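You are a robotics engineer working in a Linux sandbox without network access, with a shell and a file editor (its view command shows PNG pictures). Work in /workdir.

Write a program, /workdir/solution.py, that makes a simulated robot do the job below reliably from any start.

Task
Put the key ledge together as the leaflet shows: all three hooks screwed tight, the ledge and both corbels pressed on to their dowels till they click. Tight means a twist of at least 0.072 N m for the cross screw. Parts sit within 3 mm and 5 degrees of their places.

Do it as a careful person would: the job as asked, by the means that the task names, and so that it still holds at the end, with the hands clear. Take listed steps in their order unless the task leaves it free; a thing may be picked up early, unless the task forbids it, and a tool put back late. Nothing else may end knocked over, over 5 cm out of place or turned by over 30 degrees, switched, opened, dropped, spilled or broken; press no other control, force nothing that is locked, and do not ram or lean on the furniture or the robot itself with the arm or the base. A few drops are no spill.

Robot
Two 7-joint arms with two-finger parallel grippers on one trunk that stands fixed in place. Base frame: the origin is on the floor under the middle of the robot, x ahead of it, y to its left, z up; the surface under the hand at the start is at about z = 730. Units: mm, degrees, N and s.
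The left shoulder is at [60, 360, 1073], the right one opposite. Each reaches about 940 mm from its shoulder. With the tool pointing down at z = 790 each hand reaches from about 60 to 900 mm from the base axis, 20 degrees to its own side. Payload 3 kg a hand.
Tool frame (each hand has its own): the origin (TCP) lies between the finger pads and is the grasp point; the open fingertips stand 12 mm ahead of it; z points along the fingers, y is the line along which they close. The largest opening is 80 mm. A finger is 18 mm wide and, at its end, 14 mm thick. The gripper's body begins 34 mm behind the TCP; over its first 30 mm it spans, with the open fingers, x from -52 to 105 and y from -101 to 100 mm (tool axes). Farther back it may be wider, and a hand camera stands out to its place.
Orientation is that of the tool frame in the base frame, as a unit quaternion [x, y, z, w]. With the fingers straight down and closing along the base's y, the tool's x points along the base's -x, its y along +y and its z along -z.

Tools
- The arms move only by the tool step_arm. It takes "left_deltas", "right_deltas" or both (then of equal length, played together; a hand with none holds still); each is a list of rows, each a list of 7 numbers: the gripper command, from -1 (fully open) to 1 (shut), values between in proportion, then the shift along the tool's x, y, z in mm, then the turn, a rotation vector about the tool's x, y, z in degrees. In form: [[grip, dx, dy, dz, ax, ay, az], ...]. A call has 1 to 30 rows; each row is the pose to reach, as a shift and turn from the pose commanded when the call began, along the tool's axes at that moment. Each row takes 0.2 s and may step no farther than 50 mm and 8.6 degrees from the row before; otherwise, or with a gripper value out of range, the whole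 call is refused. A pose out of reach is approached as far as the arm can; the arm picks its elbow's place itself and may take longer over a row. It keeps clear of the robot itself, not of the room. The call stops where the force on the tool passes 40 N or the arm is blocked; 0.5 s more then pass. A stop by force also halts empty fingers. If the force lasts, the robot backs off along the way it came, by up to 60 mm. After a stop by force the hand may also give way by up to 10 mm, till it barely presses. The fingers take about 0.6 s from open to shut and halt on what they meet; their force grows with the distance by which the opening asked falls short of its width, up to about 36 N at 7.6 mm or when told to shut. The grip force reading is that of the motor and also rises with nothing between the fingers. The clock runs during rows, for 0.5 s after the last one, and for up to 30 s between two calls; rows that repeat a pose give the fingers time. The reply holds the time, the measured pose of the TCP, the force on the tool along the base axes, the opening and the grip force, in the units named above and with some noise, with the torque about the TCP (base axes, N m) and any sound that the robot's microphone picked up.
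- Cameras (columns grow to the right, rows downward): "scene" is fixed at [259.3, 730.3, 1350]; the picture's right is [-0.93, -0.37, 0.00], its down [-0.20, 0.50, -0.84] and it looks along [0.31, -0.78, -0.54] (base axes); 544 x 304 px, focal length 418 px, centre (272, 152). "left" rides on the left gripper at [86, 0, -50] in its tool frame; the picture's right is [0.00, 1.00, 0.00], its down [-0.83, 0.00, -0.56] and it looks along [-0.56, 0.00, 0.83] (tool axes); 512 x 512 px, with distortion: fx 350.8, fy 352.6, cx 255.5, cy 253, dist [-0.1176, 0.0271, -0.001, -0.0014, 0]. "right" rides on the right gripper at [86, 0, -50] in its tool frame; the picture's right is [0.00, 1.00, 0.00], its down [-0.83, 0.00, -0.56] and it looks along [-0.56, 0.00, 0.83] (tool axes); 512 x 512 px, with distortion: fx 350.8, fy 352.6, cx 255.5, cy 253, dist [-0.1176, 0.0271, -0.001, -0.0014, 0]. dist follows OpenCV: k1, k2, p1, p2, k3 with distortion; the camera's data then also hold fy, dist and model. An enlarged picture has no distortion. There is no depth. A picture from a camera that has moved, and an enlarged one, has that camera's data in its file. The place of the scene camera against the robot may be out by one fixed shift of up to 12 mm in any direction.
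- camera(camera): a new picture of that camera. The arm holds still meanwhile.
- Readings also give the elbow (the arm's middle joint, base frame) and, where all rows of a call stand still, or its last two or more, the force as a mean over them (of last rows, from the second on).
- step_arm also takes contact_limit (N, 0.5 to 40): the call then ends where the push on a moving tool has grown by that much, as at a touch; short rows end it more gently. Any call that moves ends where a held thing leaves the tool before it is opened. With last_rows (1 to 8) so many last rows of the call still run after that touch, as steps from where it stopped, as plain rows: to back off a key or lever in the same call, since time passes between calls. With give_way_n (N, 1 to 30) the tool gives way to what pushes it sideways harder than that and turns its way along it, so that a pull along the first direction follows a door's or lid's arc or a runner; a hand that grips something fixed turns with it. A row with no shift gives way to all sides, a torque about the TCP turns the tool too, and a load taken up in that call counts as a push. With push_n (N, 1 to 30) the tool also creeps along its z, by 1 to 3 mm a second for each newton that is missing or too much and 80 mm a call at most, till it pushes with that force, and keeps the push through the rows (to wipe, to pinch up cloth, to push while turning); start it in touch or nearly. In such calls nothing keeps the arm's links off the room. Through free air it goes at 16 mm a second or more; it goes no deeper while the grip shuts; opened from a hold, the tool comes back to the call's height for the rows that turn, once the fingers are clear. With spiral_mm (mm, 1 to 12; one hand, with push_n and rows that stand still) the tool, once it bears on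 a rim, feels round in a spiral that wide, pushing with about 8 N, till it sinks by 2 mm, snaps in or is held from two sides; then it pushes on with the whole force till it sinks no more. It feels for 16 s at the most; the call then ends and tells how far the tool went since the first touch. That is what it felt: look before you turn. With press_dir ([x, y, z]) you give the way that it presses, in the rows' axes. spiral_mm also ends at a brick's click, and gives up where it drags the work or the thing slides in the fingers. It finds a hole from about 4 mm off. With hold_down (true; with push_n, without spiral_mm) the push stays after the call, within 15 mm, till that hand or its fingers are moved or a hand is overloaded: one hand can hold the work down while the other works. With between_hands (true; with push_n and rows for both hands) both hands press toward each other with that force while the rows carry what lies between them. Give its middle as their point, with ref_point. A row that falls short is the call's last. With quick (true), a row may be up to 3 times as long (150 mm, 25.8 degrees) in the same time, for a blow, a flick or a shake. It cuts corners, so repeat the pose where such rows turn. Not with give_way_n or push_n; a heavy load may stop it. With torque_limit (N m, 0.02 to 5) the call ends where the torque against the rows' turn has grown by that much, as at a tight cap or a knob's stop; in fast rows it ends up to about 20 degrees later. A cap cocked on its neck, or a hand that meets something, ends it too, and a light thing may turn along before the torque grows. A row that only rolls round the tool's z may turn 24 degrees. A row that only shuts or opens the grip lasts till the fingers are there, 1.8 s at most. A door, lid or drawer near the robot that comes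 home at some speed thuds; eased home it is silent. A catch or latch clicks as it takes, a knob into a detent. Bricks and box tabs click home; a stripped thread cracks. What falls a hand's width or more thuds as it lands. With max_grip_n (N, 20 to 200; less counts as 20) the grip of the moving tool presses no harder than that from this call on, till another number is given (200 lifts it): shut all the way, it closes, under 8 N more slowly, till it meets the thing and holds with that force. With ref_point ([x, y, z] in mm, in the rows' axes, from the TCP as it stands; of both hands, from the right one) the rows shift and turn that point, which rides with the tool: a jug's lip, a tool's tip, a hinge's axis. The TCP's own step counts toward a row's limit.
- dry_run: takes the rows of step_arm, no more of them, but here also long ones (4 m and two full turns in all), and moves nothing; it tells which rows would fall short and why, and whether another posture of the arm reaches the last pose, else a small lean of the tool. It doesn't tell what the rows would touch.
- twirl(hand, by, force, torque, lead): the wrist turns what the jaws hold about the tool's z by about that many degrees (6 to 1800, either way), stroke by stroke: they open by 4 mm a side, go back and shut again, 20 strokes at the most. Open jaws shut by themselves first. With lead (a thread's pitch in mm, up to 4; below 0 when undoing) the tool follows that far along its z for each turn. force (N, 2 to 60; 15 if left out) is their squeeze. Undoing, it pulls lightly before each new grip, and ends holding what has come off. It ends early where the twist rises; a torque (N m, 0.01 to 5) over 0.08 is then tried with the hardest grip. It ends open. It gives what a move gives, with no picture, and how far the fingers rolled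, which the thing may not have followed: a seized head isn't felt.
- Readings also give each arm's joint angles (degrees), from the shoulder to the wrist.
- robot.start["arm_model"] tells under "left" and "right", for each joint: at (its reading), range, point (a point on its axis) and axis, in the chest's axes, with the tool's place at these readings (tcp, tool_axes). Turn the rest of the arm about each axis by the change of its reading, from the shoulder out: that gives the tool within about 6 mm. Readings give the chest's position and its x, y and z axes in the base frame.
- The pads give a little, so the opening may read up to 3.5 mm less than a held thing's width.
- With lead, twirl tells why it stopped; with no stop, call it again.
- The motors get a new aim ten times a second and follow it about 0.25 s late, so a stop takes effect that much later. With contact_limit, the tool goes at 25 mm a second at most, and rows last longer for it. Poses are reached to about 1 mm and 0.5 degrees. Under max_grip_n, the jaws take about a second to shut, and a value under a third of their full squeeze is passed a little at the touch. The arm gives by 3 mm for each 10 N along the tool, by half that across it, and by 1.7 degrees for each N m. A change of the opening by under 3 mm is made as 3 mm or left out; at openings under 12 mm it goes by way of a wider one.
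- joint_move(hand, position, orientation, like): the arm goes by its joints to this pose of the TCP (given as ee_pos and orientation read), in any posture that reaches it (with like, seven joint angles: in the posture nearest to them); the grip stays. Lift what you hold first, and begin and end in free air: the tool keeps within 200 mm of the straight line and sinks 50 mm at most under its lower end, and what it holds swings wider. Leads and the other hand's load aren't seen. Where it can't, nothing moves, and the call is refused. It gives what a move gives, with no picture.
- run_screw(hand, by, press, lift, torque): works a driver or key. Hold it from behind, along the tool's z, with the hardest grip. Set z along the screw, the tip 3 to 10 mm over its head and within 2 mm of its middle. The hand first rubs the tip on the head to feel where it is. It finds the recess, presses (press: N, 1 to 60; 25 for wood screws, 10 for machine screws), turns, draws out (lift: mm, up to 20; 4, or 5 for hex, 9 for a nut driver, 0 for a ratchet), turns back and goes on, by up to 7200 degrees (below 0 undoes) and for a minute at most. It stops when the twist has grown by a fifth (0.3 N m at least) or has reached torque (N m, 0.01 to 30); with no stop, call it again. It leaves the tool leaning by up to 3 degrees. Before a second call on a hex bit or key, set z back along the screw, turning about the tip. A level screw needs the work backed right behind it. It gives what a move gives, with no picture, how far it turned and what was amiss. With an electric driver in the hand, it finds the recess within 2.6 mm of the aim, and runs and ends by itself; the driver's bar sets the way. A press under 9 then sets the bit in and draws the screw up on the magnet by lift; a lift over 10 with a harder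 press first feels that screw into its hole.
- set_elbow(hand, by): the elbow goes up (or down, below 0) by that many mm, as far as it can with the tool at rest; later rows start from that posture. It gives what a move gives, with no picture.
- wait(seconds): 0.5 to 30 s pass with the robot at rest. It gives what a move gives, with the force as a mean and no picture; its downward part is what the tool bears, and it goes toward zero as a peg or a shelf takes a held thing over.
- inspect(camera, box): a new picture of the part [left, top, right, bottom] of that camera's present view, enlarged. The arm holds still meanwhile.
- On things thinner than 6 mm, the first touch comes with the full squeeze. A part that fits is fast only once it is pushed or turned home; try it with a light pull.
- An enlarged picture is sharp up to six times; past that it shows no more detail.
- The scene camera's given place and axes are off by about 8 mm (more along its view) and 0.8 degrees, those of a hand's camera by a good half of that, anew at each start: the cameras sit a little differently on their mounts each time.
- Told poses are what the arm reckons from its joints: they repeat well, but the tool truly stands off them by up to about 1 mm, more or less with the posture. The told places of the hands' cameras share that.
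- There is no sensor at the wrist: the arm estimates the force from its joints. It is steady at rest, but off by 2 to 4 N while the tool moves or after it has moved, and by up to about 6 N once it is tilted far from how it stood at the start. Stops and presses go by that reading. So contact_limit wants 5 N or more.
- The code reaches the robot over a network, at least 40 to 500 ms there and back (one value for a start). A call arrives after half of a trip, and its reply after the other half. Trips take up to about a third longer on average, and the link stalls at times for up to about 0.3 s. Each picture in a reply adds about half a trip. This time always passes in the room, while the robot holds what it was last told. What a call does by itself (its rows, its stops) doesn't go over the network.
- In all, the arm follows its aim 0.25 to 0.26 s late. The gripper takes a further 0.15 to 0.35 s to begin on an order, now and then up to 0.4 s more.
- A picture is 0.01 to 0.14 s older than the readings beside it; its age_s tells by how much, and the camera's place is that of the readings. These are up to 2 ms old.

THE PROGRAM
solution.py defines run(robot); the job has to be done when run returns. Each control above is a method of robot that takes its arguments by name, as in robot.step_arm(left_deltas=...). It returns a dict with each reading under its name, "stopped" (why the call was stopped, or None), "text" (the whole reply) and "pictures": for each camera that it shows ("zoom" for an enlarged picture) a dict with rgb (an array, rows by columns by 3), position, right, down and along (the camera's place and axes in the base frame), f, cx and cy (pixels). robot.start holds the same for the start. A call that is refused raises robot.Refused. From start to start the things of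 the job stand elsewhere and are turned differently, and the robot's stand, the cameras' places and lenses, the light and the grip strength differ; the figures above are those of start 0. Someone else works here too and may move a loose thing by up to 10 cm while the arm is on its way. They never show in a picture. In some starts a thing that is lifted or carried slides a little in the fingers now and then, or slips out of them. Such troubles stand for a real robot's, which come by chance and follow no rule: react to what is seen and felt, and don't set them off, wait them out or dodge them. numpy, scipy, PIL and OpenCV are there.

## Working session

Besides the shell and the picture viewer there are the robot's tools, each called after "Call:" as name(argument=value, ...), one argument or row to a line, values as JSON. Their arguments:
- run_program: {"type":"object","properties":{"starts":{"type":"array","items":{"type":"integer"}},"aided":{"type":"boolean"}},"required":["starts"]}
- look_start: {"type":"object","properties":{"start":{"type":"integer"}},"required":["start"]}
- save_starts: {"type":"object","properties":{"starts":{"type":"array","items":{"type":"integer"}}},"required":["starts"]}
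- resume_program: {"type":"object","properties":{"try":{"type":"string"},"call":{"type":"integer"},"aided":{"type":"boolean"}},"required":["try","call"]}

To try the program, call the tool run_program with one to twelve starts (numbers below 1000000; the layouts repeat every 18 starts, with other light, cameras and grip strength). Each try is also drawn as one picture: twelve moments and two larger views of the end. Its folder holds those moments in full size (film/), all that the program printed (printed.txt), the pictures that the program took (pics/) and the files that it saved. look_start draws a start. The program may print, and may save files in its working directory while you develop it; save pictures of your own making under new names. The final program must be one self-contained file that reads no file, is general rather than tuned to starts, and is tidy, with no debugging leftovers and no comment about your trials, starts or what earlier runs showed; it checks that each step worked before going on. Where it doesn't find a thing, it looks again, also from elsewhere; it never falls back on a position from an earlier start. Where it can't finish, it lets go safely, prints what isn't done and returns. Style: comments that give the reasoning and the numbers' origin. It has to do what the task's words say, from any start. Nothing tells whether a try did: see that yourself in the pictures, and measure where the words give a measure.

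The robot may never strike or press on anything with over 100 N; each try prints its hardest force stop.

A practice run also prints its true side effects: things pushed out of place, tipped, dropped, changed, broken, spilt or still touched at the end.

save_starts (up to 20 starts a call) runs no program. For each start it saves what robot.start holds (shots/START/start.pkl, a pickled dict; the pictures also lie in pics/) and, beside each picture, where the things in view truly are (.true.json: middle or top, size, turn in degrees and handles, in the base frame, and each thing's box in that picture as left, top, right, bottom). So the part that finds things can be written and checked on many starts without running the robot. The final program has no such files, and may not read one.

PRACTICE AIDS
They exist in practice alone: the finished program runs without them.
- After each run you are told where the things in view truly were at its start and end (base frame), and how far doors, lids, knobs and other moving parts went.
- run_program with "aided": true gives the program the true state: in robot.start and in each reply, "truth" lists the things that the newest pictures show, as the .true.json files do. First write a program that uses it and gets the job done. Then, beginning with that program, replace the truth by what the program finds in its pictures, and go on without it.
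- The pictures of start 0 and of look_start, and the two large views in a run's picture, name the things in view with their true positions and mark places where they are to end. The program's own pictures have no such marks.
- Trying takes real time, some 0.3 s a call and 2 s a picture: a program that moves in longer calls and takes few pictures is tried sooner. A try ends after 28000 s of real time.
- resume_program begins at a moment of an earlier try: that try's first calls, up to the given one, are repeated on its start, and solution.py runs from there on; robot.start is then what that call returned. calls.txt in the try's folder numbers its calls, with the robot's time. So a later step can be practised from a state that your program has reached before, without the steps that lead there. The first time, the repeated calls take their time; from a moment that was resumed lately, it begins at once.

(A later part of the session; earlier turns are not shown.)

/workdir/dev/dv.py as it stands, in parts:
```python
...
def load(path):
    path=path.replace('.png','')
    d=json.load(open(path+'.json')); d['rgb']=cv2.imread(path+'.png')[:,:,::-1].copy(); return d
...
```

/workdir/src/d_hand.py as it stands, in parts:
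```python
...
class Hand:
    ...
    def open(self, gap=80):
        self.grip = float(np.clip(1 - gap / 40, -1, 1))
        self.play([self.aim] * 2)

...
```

View /workdir/dev/m.png

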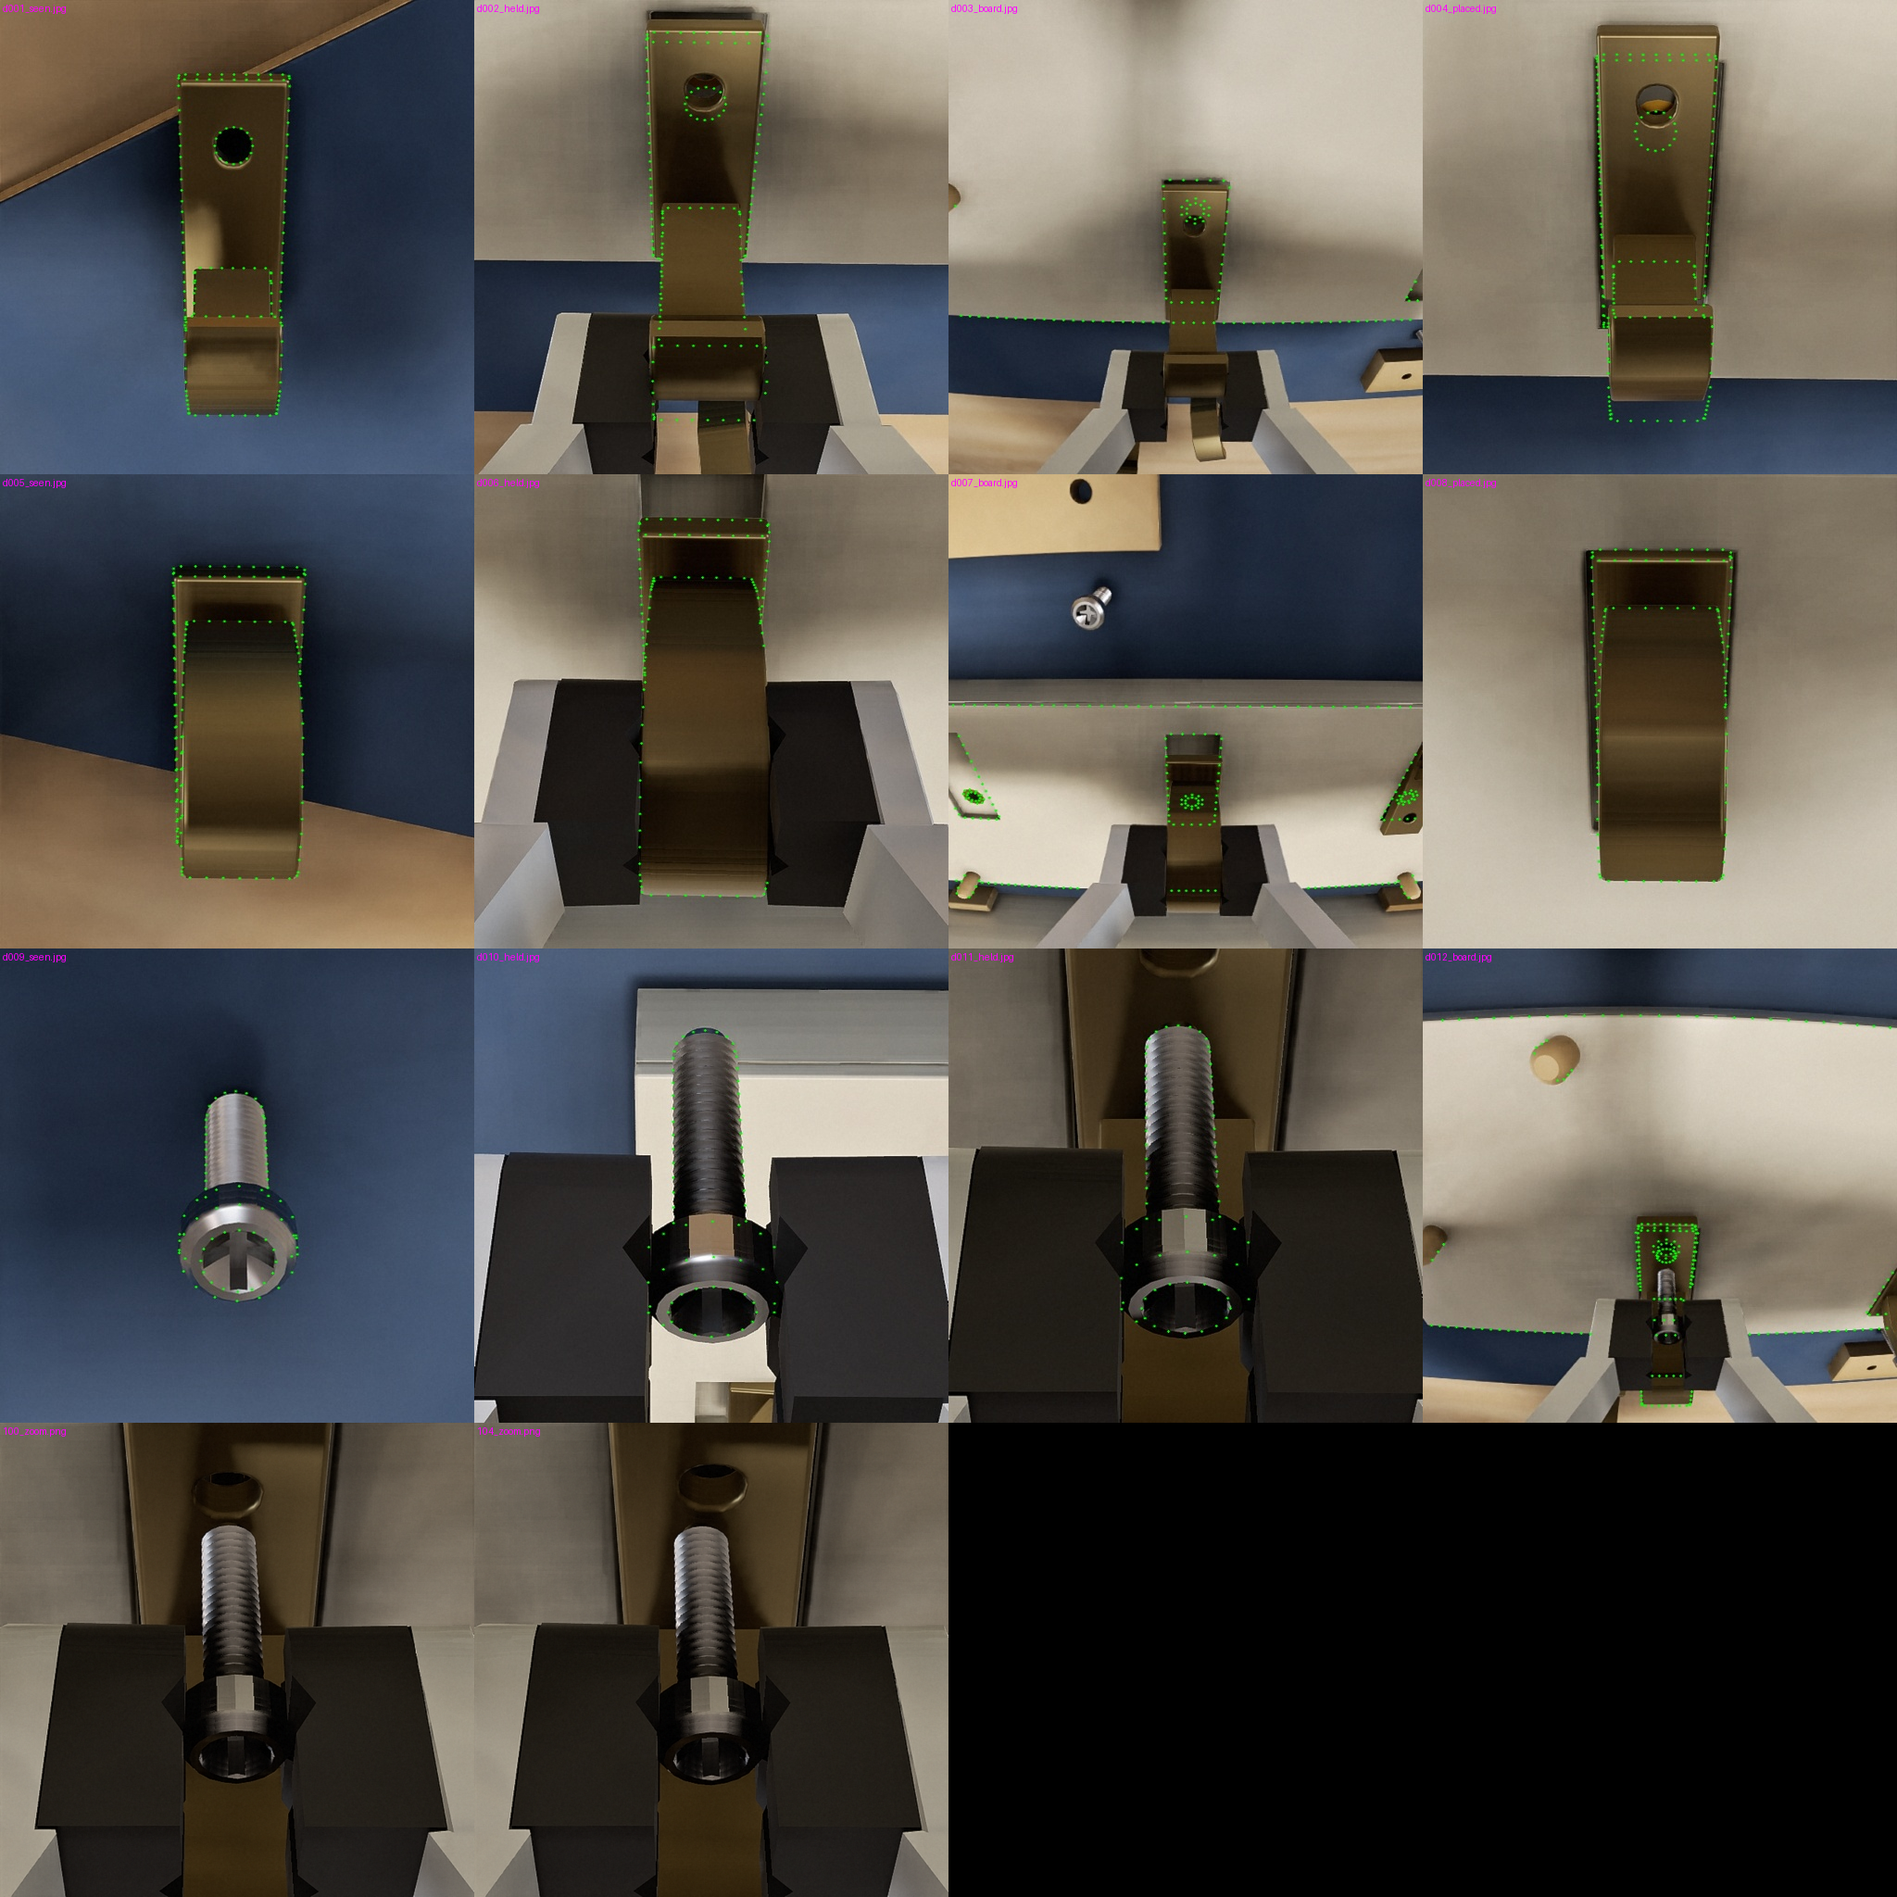

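```bash
cd /workdir; python3 - <<'E'
import pickle
st,tape=pickle.load(open('runs/007_start0/tape.pkl','rb'))
for i in list(range(25,38))+list(range(47,60))+list(range(78,84)):
    n,kw,r=tape[i]
    if n in('camera','inspect'): continue
    print(i+1,n,r['time'],r['left_ee_pos'],r['left_orientation'],r['left_force'],r['left_finger_gap'],[round(x,2) for x in kw['left_deltas'][-1]] if n=='step_arm' else '')
E
```

```text
26 step_arm 44.8 [518.7, 213.6, 774.1] [0.227, 0.974, 0.0, -0.002] [-0.3, -0.7, -1.2] 34.0 [0.15, -0.15, 0.15, -0.54, 0.09, 0.05, 0.2]
27 step_arm 46.0 [517.5, 213.2, 773.2] [0.228, 0.974, 0.002, 0.001] [0.2, -0.5, -1.1] 34.0 [0.15, 0.48, -0.38, 0.36, -0.09, -0.26, -0.27]
28 step_arm 48.0 [517.6, 213.2, 773.2] [0.223, 0.975, 0.001, 0.001] [-0.3, -0.7, -0.9] 13.6 [1.0, 0.0, 0.0, 0.0, 0.0, 0.0, 0.0]
29 step_arm 49.8 [517.7, 212.9, 850.0] [0.223, 0.975, 0.001, 0.001] [0.0, -0.8, -1.1] 13.4 [1.0, -0.37, -0.04, -76.42, -0.09, 0.17, -0.12]
30 step_arm 55.6 [605.9, 62.0, 801.5] [1.0, 0.006, 0.0, 0.002] [0.0, -1.0, -1.1] 13.4 [1.0, -145.55, -97.75, 48.04, 0.1, -0.19, 153.72]
33 step_arm 57.1 [605.7, 61.5, 796.9] [1.0, 0.006, -0.01, 0.002] [0.1, -0.9, 3.4] 13.4 [1.0, -0.53, 0.15, 6.72, -0.25, -1.56, -0.32]
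34 step_arm 58.4 [605.8, 61.6, 796.7] [1.0, 0.005, -0.01, 0.003] [-1.1, -1.3, 5.7] 13.4 [1.0, 0.01, -0.23, 1.63, -0.12, -0.46, 0.05]
35 step_arm 59.5 [605.2, 61.6, 795.4] [1.0, 0.005, -0.017, 0.003] [-1.8, -1.2, 7.1] 13.6 [1.0, -0.1, -0.13, 1.43, -0.0, -0.46, -0.07]
36 step_arm 60.9 [606.1, 61.3, 794.5] [1.0, 0.005, -0.017, 0.003] [-1.9, -1.5, 7.3] 13.6 [1.0, 0.48, -0.12, 0.11, -0.01, 0.34, -0.07]
37 step_arm 63.0 [606.0, 61.6, 792.3] [1.0, 0.005, -0.016, 0.003] [-2.0, -2.4, 0.8] 13.6 [1.0, 0.24, -0.05, 8.0, 0.0, 0.0, 0.0]
38 wait 64.1 [605.8, 62.0, 792.6] [1.0, 0.004, -0.019, 0.005] [-0.3, -4.0, -0.2] 13.6 
48 step_arm 76.0 [512.0, 49.9, 774.4] [0.992, 0.13, 0.002, 0.002] [-1.2, -0.8, 0.4] 33.6 [0.15, -0.32, 0.56, 0.28, 0.13, -0.16, -0.09]
49 step_arm 77.2 [512.5, 51.5, 774.3] [0.992, 0.13, 0.005, -0.003] [-0.4, -0.9, -0.3] 33.6 [0.15, 0.46, -1.2, -0.12, 0.3, 0.33, 0.02]
50 step_arm 79.2 [512.2, 51.9, 774.2] [0.992, 0.13, 0.006, -0.004] [0.0, -1.1, 0.0] 13.7 [1.0, 0.0, 0.0, 0.0, 0.0, 0.0, 0.0]
51 step_arm 81.0 [512.6, 51.0, 850.1] [0.992, 0.13, 0.005, -0.004] [-0.7, -0.4, -1.4] 13.7 [1.0, 0.93, -0.01, -75.83, -0.1, -0.06, 0.16]
52 step_arm 87.0 [606.1, -34.1, 802.2] [0.002, 1.0, -0.001, -0.003] [0.2, -1.0, -0.3] 13.7 [1.0, 68.11, 106.71, 48.32, 1.12, -0.58, -165.22]
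55 step_arm 88.6 [604.3, -33.9, 794.2] [0.001, 1.0, -0.004, 0.025] [-0.7, -0.2, 1.2] 13.7 [1.0, 2.07, 0.58, 8.0, 0.31, -3.3, 0.1]
56 step_arm 89.8 [602.7, -33.5, 793.7] [0.001, 1.0, -0.006, 0.028] [-0.8, -0.6, 0.8] 13.7 [1.0, 0.58, 0.17, -0.04, 0.17, -0.22, -0.16]
57 step_arm 91.0 [604.6, -34.2, 795.2] [-0.003, 1.0, -0.005, 0.028] [-1.2, -0.5, -0.3] 13.7 [1.0, -1.05, -0.23, -0.45, -0.06, 0.12, -0.16]
58 step_arm 92.2 [603.4, -32.9, 793.7] [0.001, 1.0, -0.006, 0.028] [-1.1, -1.2, -0.1] 13.7 [1.0, 0.93, 0.49, 0.93, 0.06, 0.12, 0.3]
59 step_arm 94.5 [603.6, -33.1, 790.8] [0.001, 1.0, -0.006, 0.028] [-0.7, -1.7, 0.5] 13.7 [1.0, 0.43, 0.11, 7.99, 0.0, 0.0, 0.0]
60 wait 95.6 [603.6, -33.1, 790.8] [0.001, 1.0, -0.006, 0.028] [-0.8, -1.6, 0.6] 13.7 
79 step_arm 122.2 [634.3, 61.7, 786.4] [1.0, 0.004, 0.002, -0.001] [-2.0, 0.0, 8.1] 8.2 [1.0, -0.48, 0.22, 1.88, 0.0, 0.0, -0.23]
80 step_arm 123.4 [634.2, 61.7, 786.4] [1.0, -0.001, 0.001, 0.002] [0.5, -0.4, 8.9] 8.2 [1.0, -0.49, 0.02, 1.78, -0.11, -0.23, 0.46]
81 step_arm 124.6 [634.1, 61.4, 786.3] [1.0, -0.001, -0.001, 0.0] [-0.2, -0.8, 12.4] 8.2 [1.0, -0.38, 0.01, 1.78, 0.23, -0.11, -0.11]
83 step_arm 126.4 [632.7, 61.2, 786.1] [1.0, -0.002, 0.0, 0.001] [0.5, -1.4, 0.3] 8.2 [1.0, 0.1, 0.03, 16.0, 0.0, 0.0, 0.0]
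84 wait 127.5 [632.4, 62.2, 786.1] [1.0, -0.002, -0.002, -0.004] [0.4, -1.1, -0.5] 8.2 
```

```bash
cd /workdir; ls; ls runs dev src; cat src/a_geom.py src/b_models.py
```

```text
dev
pics
runs
shots
solution.py
src
start0
dev:
a1.py
a10.py
a11.py
a2.py
a3.py
a4.py
a5.py
a6.py
a7.py
a8.py
a9.py
base.py
dv.py
e1.py
lst.py
m.png
m2.png
m3.png
mL.png
mR.png
mk.sh
mont.py
mount005_start0L.npy
mount005_start0R.npy
mount005_start4L.npy
mount005_start4R.npy
mountL.npy
mountR.npy
old_geom.py
rec.py
t1.py
t2.py
t3.py
t4.py
vis0.py

runs:
002_start1
003_start0
004_start0
005_start0
005_start4
006_start0
007_start0

src:
a_geom.py
b_models.py
c_view.py
d_hand.py
import numpy as np
import cv2
from scipy import ndimage
from scipy.spatial import ConvexHull
from scipy.spatial.transform import Rotation


# ------------------------------------------------------------------ geometry

X, Y, Z = np.eye(3)


def unit(v):
    v = np.asarray(v, float)
    return v / np.maximum(np.linalg.norm(v, axis=-1, keepdims=True), 1e-9)


def rot(axis, degrees):
    return Rotation.from_rotvec(unit(axis) * np.radians(degrees)).as_matrix()


def frame(p=(0, 0, 0), R=np.eye(3)):
    """A pose as a 4 x 4 matrix."""
    T = np.eye(4)
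    T[:3, :3], T[:3, 3] = R, p
    return T


def nudge(v):
    """A pose from a shift (mm) and a rotation vector (degrees)."""
    return frame(v[:3], cv2.Rodrigues(np.radians(np.array(v[3:6], float)))[0])


def inv(T):
    return frame(-T[:3, :3].T @ T[:3, 3], T[:3, :3].T)


def apply(T, points):
    return np.asarray(points, float) @ T[:3, :3].T + T[:3, 3]


def shifted(T, v):
    """The pose T moved by v along the base axes."""
    return frame(T[:3, 3] + v, T[:3, :3])


def turn_vector(R):
    return Rotation.from_matrix(R[:3, :3]).as_rotvec(degrees=True)


def turn_between(A, B):
    return np.linalg.norm(turn_vector(A[:3, :3].T @ B[:3, :3]))


def angle(a, b):
    return np.degrees(np.arccos(np.clip(unit(a) @ unit(b), -1, 1)))


def heading(v):
    return np.degrees(np.arctan2(v[1], v[0]))


def wrap(degrees):
    return (degrees + 180) % 360 - 180


def box_corners(x, y, z):
    return np.array([(a, b, c) for a in x for b in y for c in z], float)


class Shape:
    """A solid made of convex pieces, with the lines that a camera sees of it."""

    def __init__(self, spacing=2.0):
        self.spacing = spacing
        self.pieces, self.planes, self.rods = [], [], []
        self.points, self.tangents = np.zeros((0, 3)), np.zeros((0, 3))
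        # Between two faces that blend into each other a line shows only as
        # outline; their normals tell when. Zero normals: it always shows.
        self.normals = np.zeros((0, 2, 3))

    def piece(self, corners):
        self.pieces.append(np.array(corners, float))
        self.planes.append(np.unique(ConvexHull(corners).equations.round(5), axis=0))

    def add(self, points, tangents, normals=np.zeros((2, 3))):
        self.points = np.vstack([self.points, points])
        self.tangents = np.vstack([self.tangents, np.broadcast_to(tangents, points.shape)])
        self.normals = np.vstack([self.normals, np.broadcast_to(normals, (len(points), 2, 3))])

    def along(self, a, b):
        n = max(1, int(round(np.linalg.norm(b - a) / self.spacing)))
        return a + np.outer((np.arange(n) + 0.5) / n, b - a)

    def line(self, a, b, normals=np.zeros((2, 3))):
        a, b = np.array(a, float), np.array(b, float)
        self.add(self.along(a, b), unit(b - a), normals)

    def loop(self, corners):
        for a, b in zip(corners, np.roll(corners, -1, axis=0)):
            self.line(a, b)

    def rectangle(self, x, y, z):
        self.loop(np.array([(x[0], y[0], z), (x[1], y[0], z), (x[1], y[1], z), (x[0], y[1], z)]))

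    def circle(self, centre, radius, n=16):
        a = np.arange(n) * 2 * np.pi / n
        out = np.c_[np.cos(a), np.sin(a), 0 * a]
        self.add(centre + radius * out, np.cross(Z, out))

    def prism(self, profile, half_width, blended=()):
        """The lines of an (x, z) profile drawn out along y."""
        ring = np.array([(x, 0, z) for x, z in profile], float)
        side = half_width * Y
        self.loop(ring + side)
        self.loop(ring - side)
        normals = unit(np.cross(np.roll(ring, -1, axis=0) - ring, Y))
        for i, p in enumerate(ring):
            self.line(p - side, p + side, normals[[i - 1, i]] * (i in blended))

    def slab(self, profile, half_width):
        self.piece([(x, y, z) for x, z in profile for y in (-half_width, half_width)])

    def block(self, x, y, z):
        self.piece(box_corners(x, y, z))
        for level in z:
            self.rectangle(x, y, level)
        for a in x:
            for b in y:
                self.line((a, b, z[0]), (a, b, z[1]))

    def rod(self, foot, profile):
        """A convex turned piece along z, from (height, radius) pairs."""
        a = np.arange(12) * np.pi / 6
        self.piece(np.vstack([np.c_[r * np.cos(a), r * np.sin(a), 0 * a + z] + foot
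                              for z, r in profile]))
        for (z0, r0), (z1, r1) in zip(profile, profile[1:]):
            ends = self.along(np.array([z0, r0], float), np.array([z1, r1], float))
            self.rods.append((foot + np.outer(ends[:, 0], Z), ends[:, 1:], (r1 - r0) / (z1 - z0)))

    def hides(self, eye, points):
        """Which of the points lie behind this solid, seen from eye."""
        hidden = np.zeros(len(points), bool)
        way = eye - points
        for planes in self.planes:
            # The faces are drawn in by 0.15 mm so that a line doesn't hide itself.
            height = points @ planes[:, :3].T + planes[:, 3] + 0.15
            slope = way @ planes[:, :3].T
            slope[np.abs(slope) < 1e-9] = 1e-9
            cut = -height / slope
            enter = np.where(slope < 0, cut, 0).max(axis=1, initial=0)
            leave = np.where(slope > 0, cut, 1).min(axis=1, initial=1)
            hidden |= enter < leave
        return hidden

    def lines(self, eye):
        """Points and directions of the lines that can be seen from eye."""
        facing = np.einsum('nkj,nj->nk', self.normals, eye - self.points)
        shows = facing[:, 0] * facing[:, 1] <= 0
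        points, tangents = [self.points[shows]], [self.tangents[shows]]
        for axis, radius, slope in self.rods:
            for hand in (1, -1):
                out = hand * unit(np.cross(Z, eye - axis))
                points.append(axis + radius * out)
                tangents.append(unit(Z + slope * out))
        points, tangents = np.vstack(points), np.vstack(tangents)
        seen = ~self.hides(eye, points)
        return points[seen], tangents[seen]

    def distance(self, points):
        """How far points are from the solid (short of the truth near its corners)."""
        return np.min([(points @ p[:, :3].T + p[:, 3]).max(axis=1) for p in self.planes], axis=0)

    @property
    def corners(self):
        return np.vstack(self.pieces)


# --------------------------------------------------------------------- models
# All sizes are in mm and were measured on enlarged pictures of the kit.
# A part's frame has its origin under its middle, and the axes that the back
# board has once the part is mounted: x toward the ledge, z up.

MAT_HEIGHT = 8          # the blue work board stands that much above the table
BOARD_TOP = 18
POCKET_DEPTH = 2.5
POCKETS = [(-24, y) for y in (95, 0, -95)]
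HOOK_PLATE = 3
HOOK_HOLE = 13          # from the hook's middle, along its x
SCREW_SHANK, SCREW_LENGTH = 18, 21.5
DOWELS = [(x, side * y) for side in (1, -1) for x, y in ((-4, 172), (28, 172), (52, 120))]
DOWEL_HEIGHT = 12.5
CORBEL_SEATS = [(12, 172), (12, -172)]
LEDGE_SEAT = (52, 0)
LEDGE_HEIGHT = 68
DRIVER_BUTT, DRIVER_TIP = -105, 99  # along its z, from the handle's front
FINGERTIP = 12


def make_board():
    shape = Shape(4)
    shape.piece(box_corners((-60, 60), (-200, 200), (0, BOARD_TOP - POCKET_DEPTH)))
    shape.rectangle((-60, 60), (-200, 200), BOARD_TOP)
    for x, y in POCKETS:
        shape.rectangle((x - 24.7, x + 24.7), (y - 9.7, y + 9.7), BOARD_TOP)
        for radius in (2.8, 4.5):  # the threaded brass insert
            shape.circle((x + HOOK_HOLE, y, BOARD_TOP - POCKET_DEPTH), radius, 10)
    for x, y in DOWELS:
        shape.rod(np.array([x, y, BOARD_TOP]), [(0, 4), (DOWEL_HEIGHT - 2, 4), (DOWEL_HEIGHT, 2.5)])
    return shape


def make_hook():
    outer = [(-15.3, 3), (-21.3, 10.5), (-23.7, 23.1), (-20.4, 34), (-10.9, 40), (-2, 39), (-0.6, 36.4)]
    inner = [(-10.1, 3), (-17.2, 12.8), (-18.6, 22.9), (-16.3, 31.2), (-9.7, 35.5), (-3.5, 34.6), (-1.3, 35.5)]
    shape = Shape(2)
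    shape.block((-24, 24), (-9, 9), (0, HOOK_PLATE))
    shape.circle((HOOK_HOLE, 0, HOOK_PLATE), 3.2)
    shape.prism(outer + inner[::-1], 7, blended=range(1, 13))
    for i in range(len(outer) - 1):
        shape.slab(outer[i:i + 2] + inner[i:i + 2], 7)
    return shape


def make_corbel():
    ogee = [(20, 54), (18, 46), (11, 37), (1, 32), (-13, 30), (-23, 26), (-30, 19)]
    shape = Shape(2.5)
    shape.prism([(-30, 0), (30, 0), (30, 54)] + ogee, 10, blended=range(4, 9))
    shape.slab([(-30, 0), (1, 0)] + ogee[3:], 10)
    for (x1, z1), (x0, z0) in zip(ogee[:3], ogee[1:4]):
        shape.slab([(x0, 0), (30, 0), (30, z1), (x1, z1), (x0, z0)], 10)
    return shape


def make_screw():
    shape = Shape(1.2)
    shape.rod(np.zeros(3), [(0, 2.5), (SCREW_SHANK, 2.5)])
    shape.rod(np.zeros(3), [(SCREW_SHANK, 4.5), (SCREW_LENGTH - 1, 4.5), (SCREW_LENGTH, 3.6)])
    for z, radius in ((0, 2.4), (SCREW_SHANK, 4.5), (SCREW_LENGTH - 1, 4.5), (SCREW_LENGTH, 2.85)):
        shape.circle((0, 0, z), radius)
    return shape


def make_ledge():
    nose = [(8 * np.cos(a), LEDGE_HEIGHT - 8 + 8 * np.sin(a)) for a in np.radians(range(0, 181, 45))]
    shape = Shape(4)
    shape.prism([(-8, 0), (8, 0)] + nose, 210, blended=range(2, 7))
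    shape.slab([(-8, 0), (8, 0)] + nose, 210)
    return shape


def make_driver():
    shape = Shape(3)
    shape.rod(np.zeros(3), [(DRIVER_BUTT, 4), (-103, 10), (-99, 14.8), (-93, 16.8), (-52, 16.6),
                            (-40, 15.7), (-25, 12.9)])
    shape.rod(np.zeros(3), [(-25, 12.7), (-8, 13.5), (-3, 12), (0, 8)])
    shape.rod(np.zeros(3), [(0, 2.7), (94, 2.7), (DRIVER_TIP, 0.6)])
    for z, radius in ((-25, 12.9), (85, 2.7)):  # where its colour changes
        shape.circle((0, 0, z), radius)
    return shape


def make_mat():
    """The blue work board with its strip and chocks; origin on its top, under the back board."""
    shape = Shape(5)
    shape.block((-160, 150), (-340, 340), (-MAT_HEIGHT, 0))
    shape.block((-135, -105), (-140, -10), (0, 9))
    for y in (-30, -75, -120):
        shape.circle((-120, y, 9), 2.7, 8)
    for side in (1, -1):
        shape.block((-12, 2), (-290 + 16 * side, -290 + 24 * side), (0, 14))
        for y in (-150, 150):
            shape.block((120 + 9.5 * side, 120 + 17.5 * side), (y - 15, y + 15), (0, 14))
    return shape


def make_finger(side):
    """A finger at an opening of zero, in the tool frame, with the outline of its black pad."""
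    shape = Shape(1)
    shape.piece(box_corners((-8.7, 8.7), (0, 14 * side), (-6.4, FINGERTIP)))
    shape.piece(np.vstack([box_corners((-10.5, 10.5), (a * side, b * side), [z])
                           for a, b, z in ((8.3, 15, -6.4), (13, 26.5, -22), (13, 26.5, -34))]))
    return shape


def make_pad(side):
    """The edges of a black finger pad that its hand's camera sees, at an opening of zero."""
    shape = Shape(1)
    for a, b in (((8.7, 9.1, -5.4), (7.8, 9.55, 7.25)), ((7.7, 8.05, -6.4), (-7.7, 8.05, -6.4)),
                 ((-8.7, 1.5, -6.4), (-8.7, 7, -6.4)), ((7.8, 2.5, 9.25), (7.8, 11, 9.25))):
        shape.line(np.multiply(a, (1, side, 1)), np.multiply(b, (1, side, 1)))
    return shape


def make_palm():
    """The gripper's body, the box on its back, its camera and the wrist, in the tool frame."""
    shape = Shape()
    shape.piece(np.vstack([box_corners((-21, 21), (-101, 101), [-34]),
                           box_corners((-31, 31), (-104, 104), (-85, -105))]))
    shape.piece(box_corners((-53, -28), (-17, 17), (-46, -86)))
    shape.slab([(96, -47), (110, -68), (88, -87), (30, -103), (30, -90), (73, -62)], 16)
    shape.piece(box_corners((-45, 45), (-100, 100), (-105, -150)))
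    shape.piece(box_corners((-50, 50), (-50, 50), (-150, -285)))
    return shape


BOARD, HOOK, CORBEL, SCREW = make_board(), make_hook(), make_corbel(), make_screw()
LEDGE, DRIVER, MAT, PALM = make_ledge(), make_driver(), make_mat(), make_palm()
FINGERS = {side: make_finger(side) for side in (1, -1)}
PADS = {side: make_pad(side) for side in (1, -1)}


def fingers_at(tool, gap):
    return [(FINGERS[side], tool @ frame(side * gap / 2 * Y)) for side in (1, -1)]
```

```bash
cd /workdir; cat src/c_view.py src/d_hand.py
```

```text
# ------------------------------------------------------------------- pictures

EDGE_FLOOR = 2.5  # tone levels per pixel; grain and soft shadows stay below it


class View:
    """A hand camera's picture, with the pose of the tool that carried it."""

    def __init__(self, picture, tool, mount, gap):
        self.rgb = np.ascontiguousarray(picture['rgb'])
        self.tool, self.mount, self.gap = tool, mount, gap
        self.focal = np.array([picture['f'], picture.get('fy', picture['f'])], float)
        self.centre = np.array([picture['cx'], picture['cy']], float)
        self.dist = np.array(picture.get('dist', np.zeros(5)), float)
        self.size = np.array(self.rgb.shape[1::-1])
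        # On a root scale an edge in the shade counts nearly as much as a lit one.
        self.tones = cv2.GaussianBlur(16 * np.sqrt(self.rgb.astype(np.float32) + 4), (0, 0), 0.7)

    @property
    def pose(self):
        return self.tool @ self.mount

    @property
    def eye(self):
        return self.pose[:3, 3]

    @property
    def fingers(self):
        return fingers_at(self.tool, self.gap)

    def pixels(self, local):
        """Pixels of points given in the camera's frame."""
        x, y = (local[..., k] / np.maximum(local[..., 2], 1.0) for k in (0, 1))
        k1, k2, p1, p2, k3 = self.dist
        r2 = np.minimum(x * x + y * y, 2.0)
        radial = 1 + r2 * (k1 + r2 * (k2 + r2 * k3))
        bent = np.stack([x * radial + 2 * p1 * x * y + p2 * (r2 + 2 * x * x),
                         y * radial + p1 * (r2 + 2 * y * y) + 2 * p2 * x * y], axis=-1)
        return bent * self.focal + self.centre

    def project(self, points):
        return self.pixels(apply(inv(self.pose), points))

    def on_level(self, pixels, z):
        """The points at height z that these pixels show."""
        K = np.array([[self.focal[0], 0, self.centre[0]], [0, self.focal[1], self.centre[1]], [0, 0, 1]])
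        flat = cv2.undistortPoints(np.array(pixels, float).reshape(-1, 1, 2), K, self.dist)[:, 0]
        rays = np.c_[flat, np.ones(len(flat))] @ self.pose[:3, :3].T
        return self.eye + rays * ((z - self.eye[2]) / np.minimum(rays[:, 2], -1e-3))[:, None]

    def scale(self, point):
        """Pixels per mm at a point."""
        return self.focal[0] / max(apply(inv(self.pose), point)[2], 20.0)

    def inside(self, pixels, margin=2):
        return np.all((pixels >= margin) & (pixels <= self.size - 1 - margin), axis=-1)

    @staticmethod
    def sample(image, pixels):
        pixels = pixels.astype(np.float32)
        return cv2.remap(image, pixels[..., 0], pixels[..., 1], cv2.INTER_LINEAR,
                         borderMode=cv2.BORDER_REPLICATE)

    def visible(self, shape, pose, others=(), camera=None):
        """The shape's lines (in its own frame) that this picture should show."""
        camera = self.pose if camera is None else camera
        eye = camera[:3, 3]
        points, tangents = shape.lines(apply(inv(pose), eye))
        keep = self.inside(self.pixels(apply(inv(camera) @ pose, points)), 4)
        points, tangents = points[keep], tangents[keep]
        for other, place in others:
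            if len(points):
                keep = ~other.hides(apply(inv(place), eye), apply(inv(place) @ pose, points))
                points, tangents = points[keep], tangents[keep]
        return points, tangents

    def edges(self, at, run, reach):
        """For lines through the pixels at, along run: the offset to the best edge within
        reach (pixels) across each, the direction across, and that edge's strength."""
        across = run[:, ::-1] * (1, -1)
        steps = np.arange(-np.ceil(reach) - 2, np.ceil(reach) + 3)
        probe = at[:, None] + steps[:, None] * across[:, None]
        tones = sum(self.sample(self.tones, probe + k * run[:, None]) for k in (-1.5, 0, 1.5)) / 3
        rise = np.linalg.norm(tones[:, 2:] - tones[:, :-2], axis=2) / 2
        peak = (rise[:, 1:-1] >= rise[:, :-2]) & (rise[:, 1:-1] >= rise[:, 2:])
        near = np.exp(-0.5 * (steps[2:-2] / (0.6 * reach)) ** 2)
        worth = peak * near * rise[:, 1:-1] / (rise[:, 1:-1] + 8)
        i, k = np.arange(len(at)), worth.argmax(axis=1)
        a, b, c = rise[i, k], rise[i, k + 1], rise[i, k + 2]
        offset = steps[k + 2] + np.clip(0.5 * (a - c) / np.minimum(a - 2 * b + c, -1e-6), -0.5, 0.5)
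        return offset, across, b * (worth[i, k] > 0)


def fit(sights, slack, reaches):
    """Finds the parameters x that lay models' lines on the edges in pictures.

    Each sight is (view, shape, place, others): place(x) gives the poses of the
    shape and of the camera, others are solids that may hide it. slack is how far
    from zero each parameter may be expected; reaches are the search widths in mm,
    wide to narrow. Gives x and, per sight, the lines that found an edge and all lines."""
    x, stiff = np.zeros(len(slack)), 1 / np.asarray(slack, float) ** 2
    for reach_mm in reaches:
        H, g, tally = np.diag(stiff), -stiff * x, np.zeros((len(sights), 2))
        for n, (view, shape, place, others) in enumerate(sights):
            pose, camera = place(x)
            points, tangents = view.visible(shape, pose, others, camera)
            if len(points) < 4:
                continue
            seen = inv(camera) @ pose
            local = apply(seen, points)
            scale = view.focal[0] / max(np.median(local[:, 2]), 20.0)
            reach = max(reach_mm * scale, 1.8)
            at = view.pixels(local)
            run = unit(view.pixels(apply(seen, points + 0.2 * tangents)) - at)
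            miss, across, strength = view.edges(at, run, reach)
            J = np.zeros((len(at), len(x)))
            for k, step in enumerate(0.01 * np.eye(len(x))):
                pose_k, camera_k = place(x + step)
                moved = view.pixels(apply(inv(camera_k) @ pose_k, points)) - at
                J[:, k] = np.sum(moved * across, axis=1) / 0.01
            sure = np.clip((strength - 0.6 * EDGE_FLOOR) / (2 * EDGE_FLOOR), 0, 1)
            # Neighbouring points err alike, hence no less than 1.5 pixels each.
            weight = sure / (1 + (miss / (0.4 * reach)) ** 2) / max(1.5, 0.3 * reach) ** 2
            H += J.T @ (J * weight[:, None])
            g += J.T @ (miss * weight)
            tally[n] = np.sum((strength > EDGE_FLOOR) & (np.abs(miss) < max(1.0, 0.4 * scale))), len(at)
        x = x + np.linalg.solve(H, g)
    return x, tally


def refine(views, shape, pose, slack, reaches, others=(), about=None):
    """The shape's pose fitted to the views, and the share of its lines that found an edge.

    slack (mm and degrees) is along and about the axes of the frame about;
    by default those are the base axes through the shape's middle."""
    if about is None:
        about = frame(apply(pose, shape.corners.mean(axis=0)))
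    rest = inv(about) @ pose
    sights = [(view, shape, lambda x, camera=view.pose: (about @ nudge(x) @ rest, camera),
               view.fingers + list(others)) for view in views]
    x, tally = fit(sights, slack, reaches)
    return about @ nudge(x) @ rest, tally[:, 0].sum() / max(tally[:, 1].sum(), 12)


# ---------------------------------------------------------------------- hands

DOWN = np.diag([-1.0, 1, -1])  # fingers straight down, closing along the base's y
ROW_MM, ROW_DEGREES, CALL_ROWS = 45, 8, 30


class Trouble(Exception):
    """A step didn't go as planned."""


def upright(yaw, lean=0):
    """The tool pointing down, turned about the vertical; a lean above 0 swings its camera up."""
    return rot(Z, yaw) @ rot(Y, lean) @ DOWN


def attitude(R):
    """A tool orientation as a swing (rotation vector) away from straight down, after a yaw."""
    swing = unit(np.cross(-Z, R[:3, 2])) * angle(-Z, R[:3, 2])
    return swing, heading(-nudge(np.r_[0, 0, 0, -swing])[:3, :3] @ R[:3, 0])


def told_camera(picture):
    axes = np.array([picture['right'], picture['down'], picture['along']], float).T
    return frame(picture['position'], Rotation.from_matrix(axes).as_matrix())


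class Hand:
    """One arm with its gripper and camera."""

    def __init__(self, robot, name, readings):
        self.robot, self.name, self.readings = robot, name, readings
        self.side = 1 if name == 'left' else -1
        model = robot.start['arm_model'][name]
        self.shoulder = np.add(robot.start['chest position'], model['point'][0])
        self.aim = self.pose  # the pose last commanded
        self.grip = -1.0
        self.told_mount = inv(self.pose) @ told_camera(robot.start['pictures'][name])
        self.mount = self.told_mount.copy()
        self.lens = self.view_of(robot.start['pictures'][name])

    def read(self, what):
        return np.array(self.readings[f'{self.name}_{what}'], float)

    @property
    def pose(self):
        return frame(self.read('ee_pos'), Rotation.from_quat(self.read('orientation')).as_matrix())

    @property
    def gap(self):
        return float(self.read('finger_gap'))

    def call(self, control, **arguments):
        reply = getattr(self.robot, control)(**arguments)
        self.readings.update(reply)
        return reply

    # ---- planning

    def stretch(self, pose):
        """Shoulder to wrist for a tool pose. The wrist is 207 mm behind the TCP and
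        88 mm beside the tool's axis; the arm gives out at 719 mm."""
        way = pose[:3, 3] - 207 * pose[:3, 2] - self.shoulder
        along = way @ pose[:3, 2]
        return np.hypot(along, np.linalg.norm(way - along * pose[:3, 2]) - 88)

    def inward(self, pose):
        return -self.side * heading(pose[:3, 3] - self.shoulder)

    def roll(self, pose, near=-45):
        """About what the last joint (range -209 to 119) reads at a tool pose."""
        return near + wrap(self.side * attitude(pose)[1] + self.inward(pose) - near)

    def path(self, start, goal, step_mm, step_degrees, roll=None):
        """Poses on a straight line to goal; the yaw goes the way round that the wrist can."""
        (swing0, _), (swing1, _) = attitude(start), attitude(goal)
        roll0 = self.roll(start) if roll is None else self.roll(start, roll)
        roll1 = self.roll(goal, roll0 if turn_between(start, goal) < 20 else -45)
        yaw0, yaw1 = self.side * (roll0 - self.inward(start)), self.side * (roll1 - self.inward(goal))
        turn = np.linalg.norm(swing1 - swing0) + abs(yaw1 - yaw0)
        shift = goal[:3, 3] - start[:3, 3]
        n = max(1, int(np.ceil(max(np.linalg.norm(shift) / step_mm, turn / step_degrees))))
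        return [nudge(np.r_[start[:3, 3] + t * shift, swing0 + t * (swing1 - swing0)])
                @ frame(R=upright(yaw0 + t * (yaw1 - yaw0))) for t in np.arange(1, n + 1) / n]

    def rows(self, poses):
        steps = [inv(self.aim) @ pose for pose in poses]
        return [[self.grip] + step[:3, 3].tolist() + turn_vector(step).tolist() for step in steps]

    def can_reach(self, *goals):
        """Whether the arm can go from where it is through these poses."""
        if max(map(self.stretch, goals)) > 716:
            return False
        poses, roll = [self.aim], self.read('joint angles')[6]
        for goal in goals:
            poses += self.path(poses[-1], goal, 400, 45, roll)
            roll = None
        try:
            text = self.robot.dry_run(**{self.name + '_deltas': self.rows(poses[1:])})['text']
        except self.robot.Refused:
            return False
        return 'fall short' not in text

    # ---- moving

    def play(self, poses, **options):
        """Plays the poses as rows; ends at the first call that stops or falls short."""
        for i in range(0, len(poses), CALL_ROWS):
            batch = poses[i:i + CALL_ROWS]
            reply = self.call('step_arm', **{self.name + '_deltas': self.rows(batch)}, **options)
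            reply['short'] = 'out of reach' in reply['text']
            if reply['stopped'] or reply['short'] or 'push_n' in options or 'give_way_n' in options:
                self.aim = self.pose
                break
            self.aim = batch[-1]
        return reply

    def rebase(self):
        """In free air the arm stands within 1 mm and 0.5 degrees of its aim; if it
        doesn't, the aim was changed by a stop or a push and is taken from the readings."""
        if (np.linalg.norm(self.aim[:3, 3] - self.pose[:3, 3]) > 1.0
                or turn_between(self.aim, self.pose) > 0.5):
            self.aim = self.pose

    def move(self, *goals, step=ROW_MM, turn=ROW_DEGREES, settle=2):
        """Goes through the goals in free air. Repeated last rows let the arm come to rest."""
        poses, roll = [self.aim], self.read('joint angles')[6]
        for goal in goals:
            poses += self.path(poses[-1], goal, step, turn, roll) + [goal]
            roll = None
        reply = self.play(poses[1:] + poses[-1:] * (settle - 1))
        if reply['stopped'] or reply['short']:
            raise Trouble(f"the {self.name} arm didn't get there ({reply['stopped'] or 'out of reach'})")
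        self.rebase()

    def trim(self, goal):
        """Takes out the last few tenths by which the arm stands off a pose."""
        for _ in range(3):
            if (np.linalg.norm(goal[:3, 3] - self.pose[:3, 3]) < 0.15
                    and turn_between(goal, self.pose) < 0.2):
                break
            self.play([self.aim @ inv(self.pose) @ goal] * 3)

    def touch(self, way, limit, step=2):
        """Goes along a vector (base frame) till it meets something; tells whether it did."""
        n = int(np.ceil(np.linalg.norm(way) / step))
        poses = [shifted(self.aim, way * k / n) for k in range(1, n + 1)]
        return bool(self.play(poses, contact_limit=limit)['stopped'])

    def open(self, gap=80):
        self.grip = float(np.clip(1 - gap / 40, -1, 1))
        self.play([self.aim] * 2)

    def shut(self):
        self.grip = 1.0
        self.play([self.aim] * 5)
        return self.gap

    # ---- looking

    def view_of(self, picture):
        # The camera's axes are told to four places and the tool's to three.
        R = told_camera(picture)[:3, :3] @ self.told_mount[:3, :3].T
        return View(picture, frame(self.read('ee_pos'), R), self.mount, self.gap)

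    def picture(self):
        return self.view_of(self.call('camera', camera=self.name)['pictures'][self.name])

    def zoom(self, points, margin=8):
        """An enlarged picture of the points (base frame), with a margin in mm."""
        local = apply(inv(self.pose @ self.mount), points)
        pixels = self.lens.pixels(local)
        low, high = pixels.min(axis=0), pixels.max(axis=0)
        half = (high - low).max() / 2 + margin * self.lens.focal[0] / max(local[:, 2].mean(), 20)
        half = np.clip(half, self.lens.size.min() / 12, self.lens.size.min() / 2)  # sharp up to six times
        middle = np.clip((low + high) / 2, half, self.lens.size - half)
        box = [int(round(v)) for v in np.r_[middle - half, middle + half]]
        return self.view_of(self.call('inspect', camera=self.name, box=box)['pictures']['zoom'])

    def viewpoint(self, target, distance, R):
        """The tool pose that has the camera look at target from that distance."""
        camera = frame(R=R) @ self.mount
        return frame(np.asarray(target) - distance * camera[:3, 2] - camera[:3, 3], R)
```

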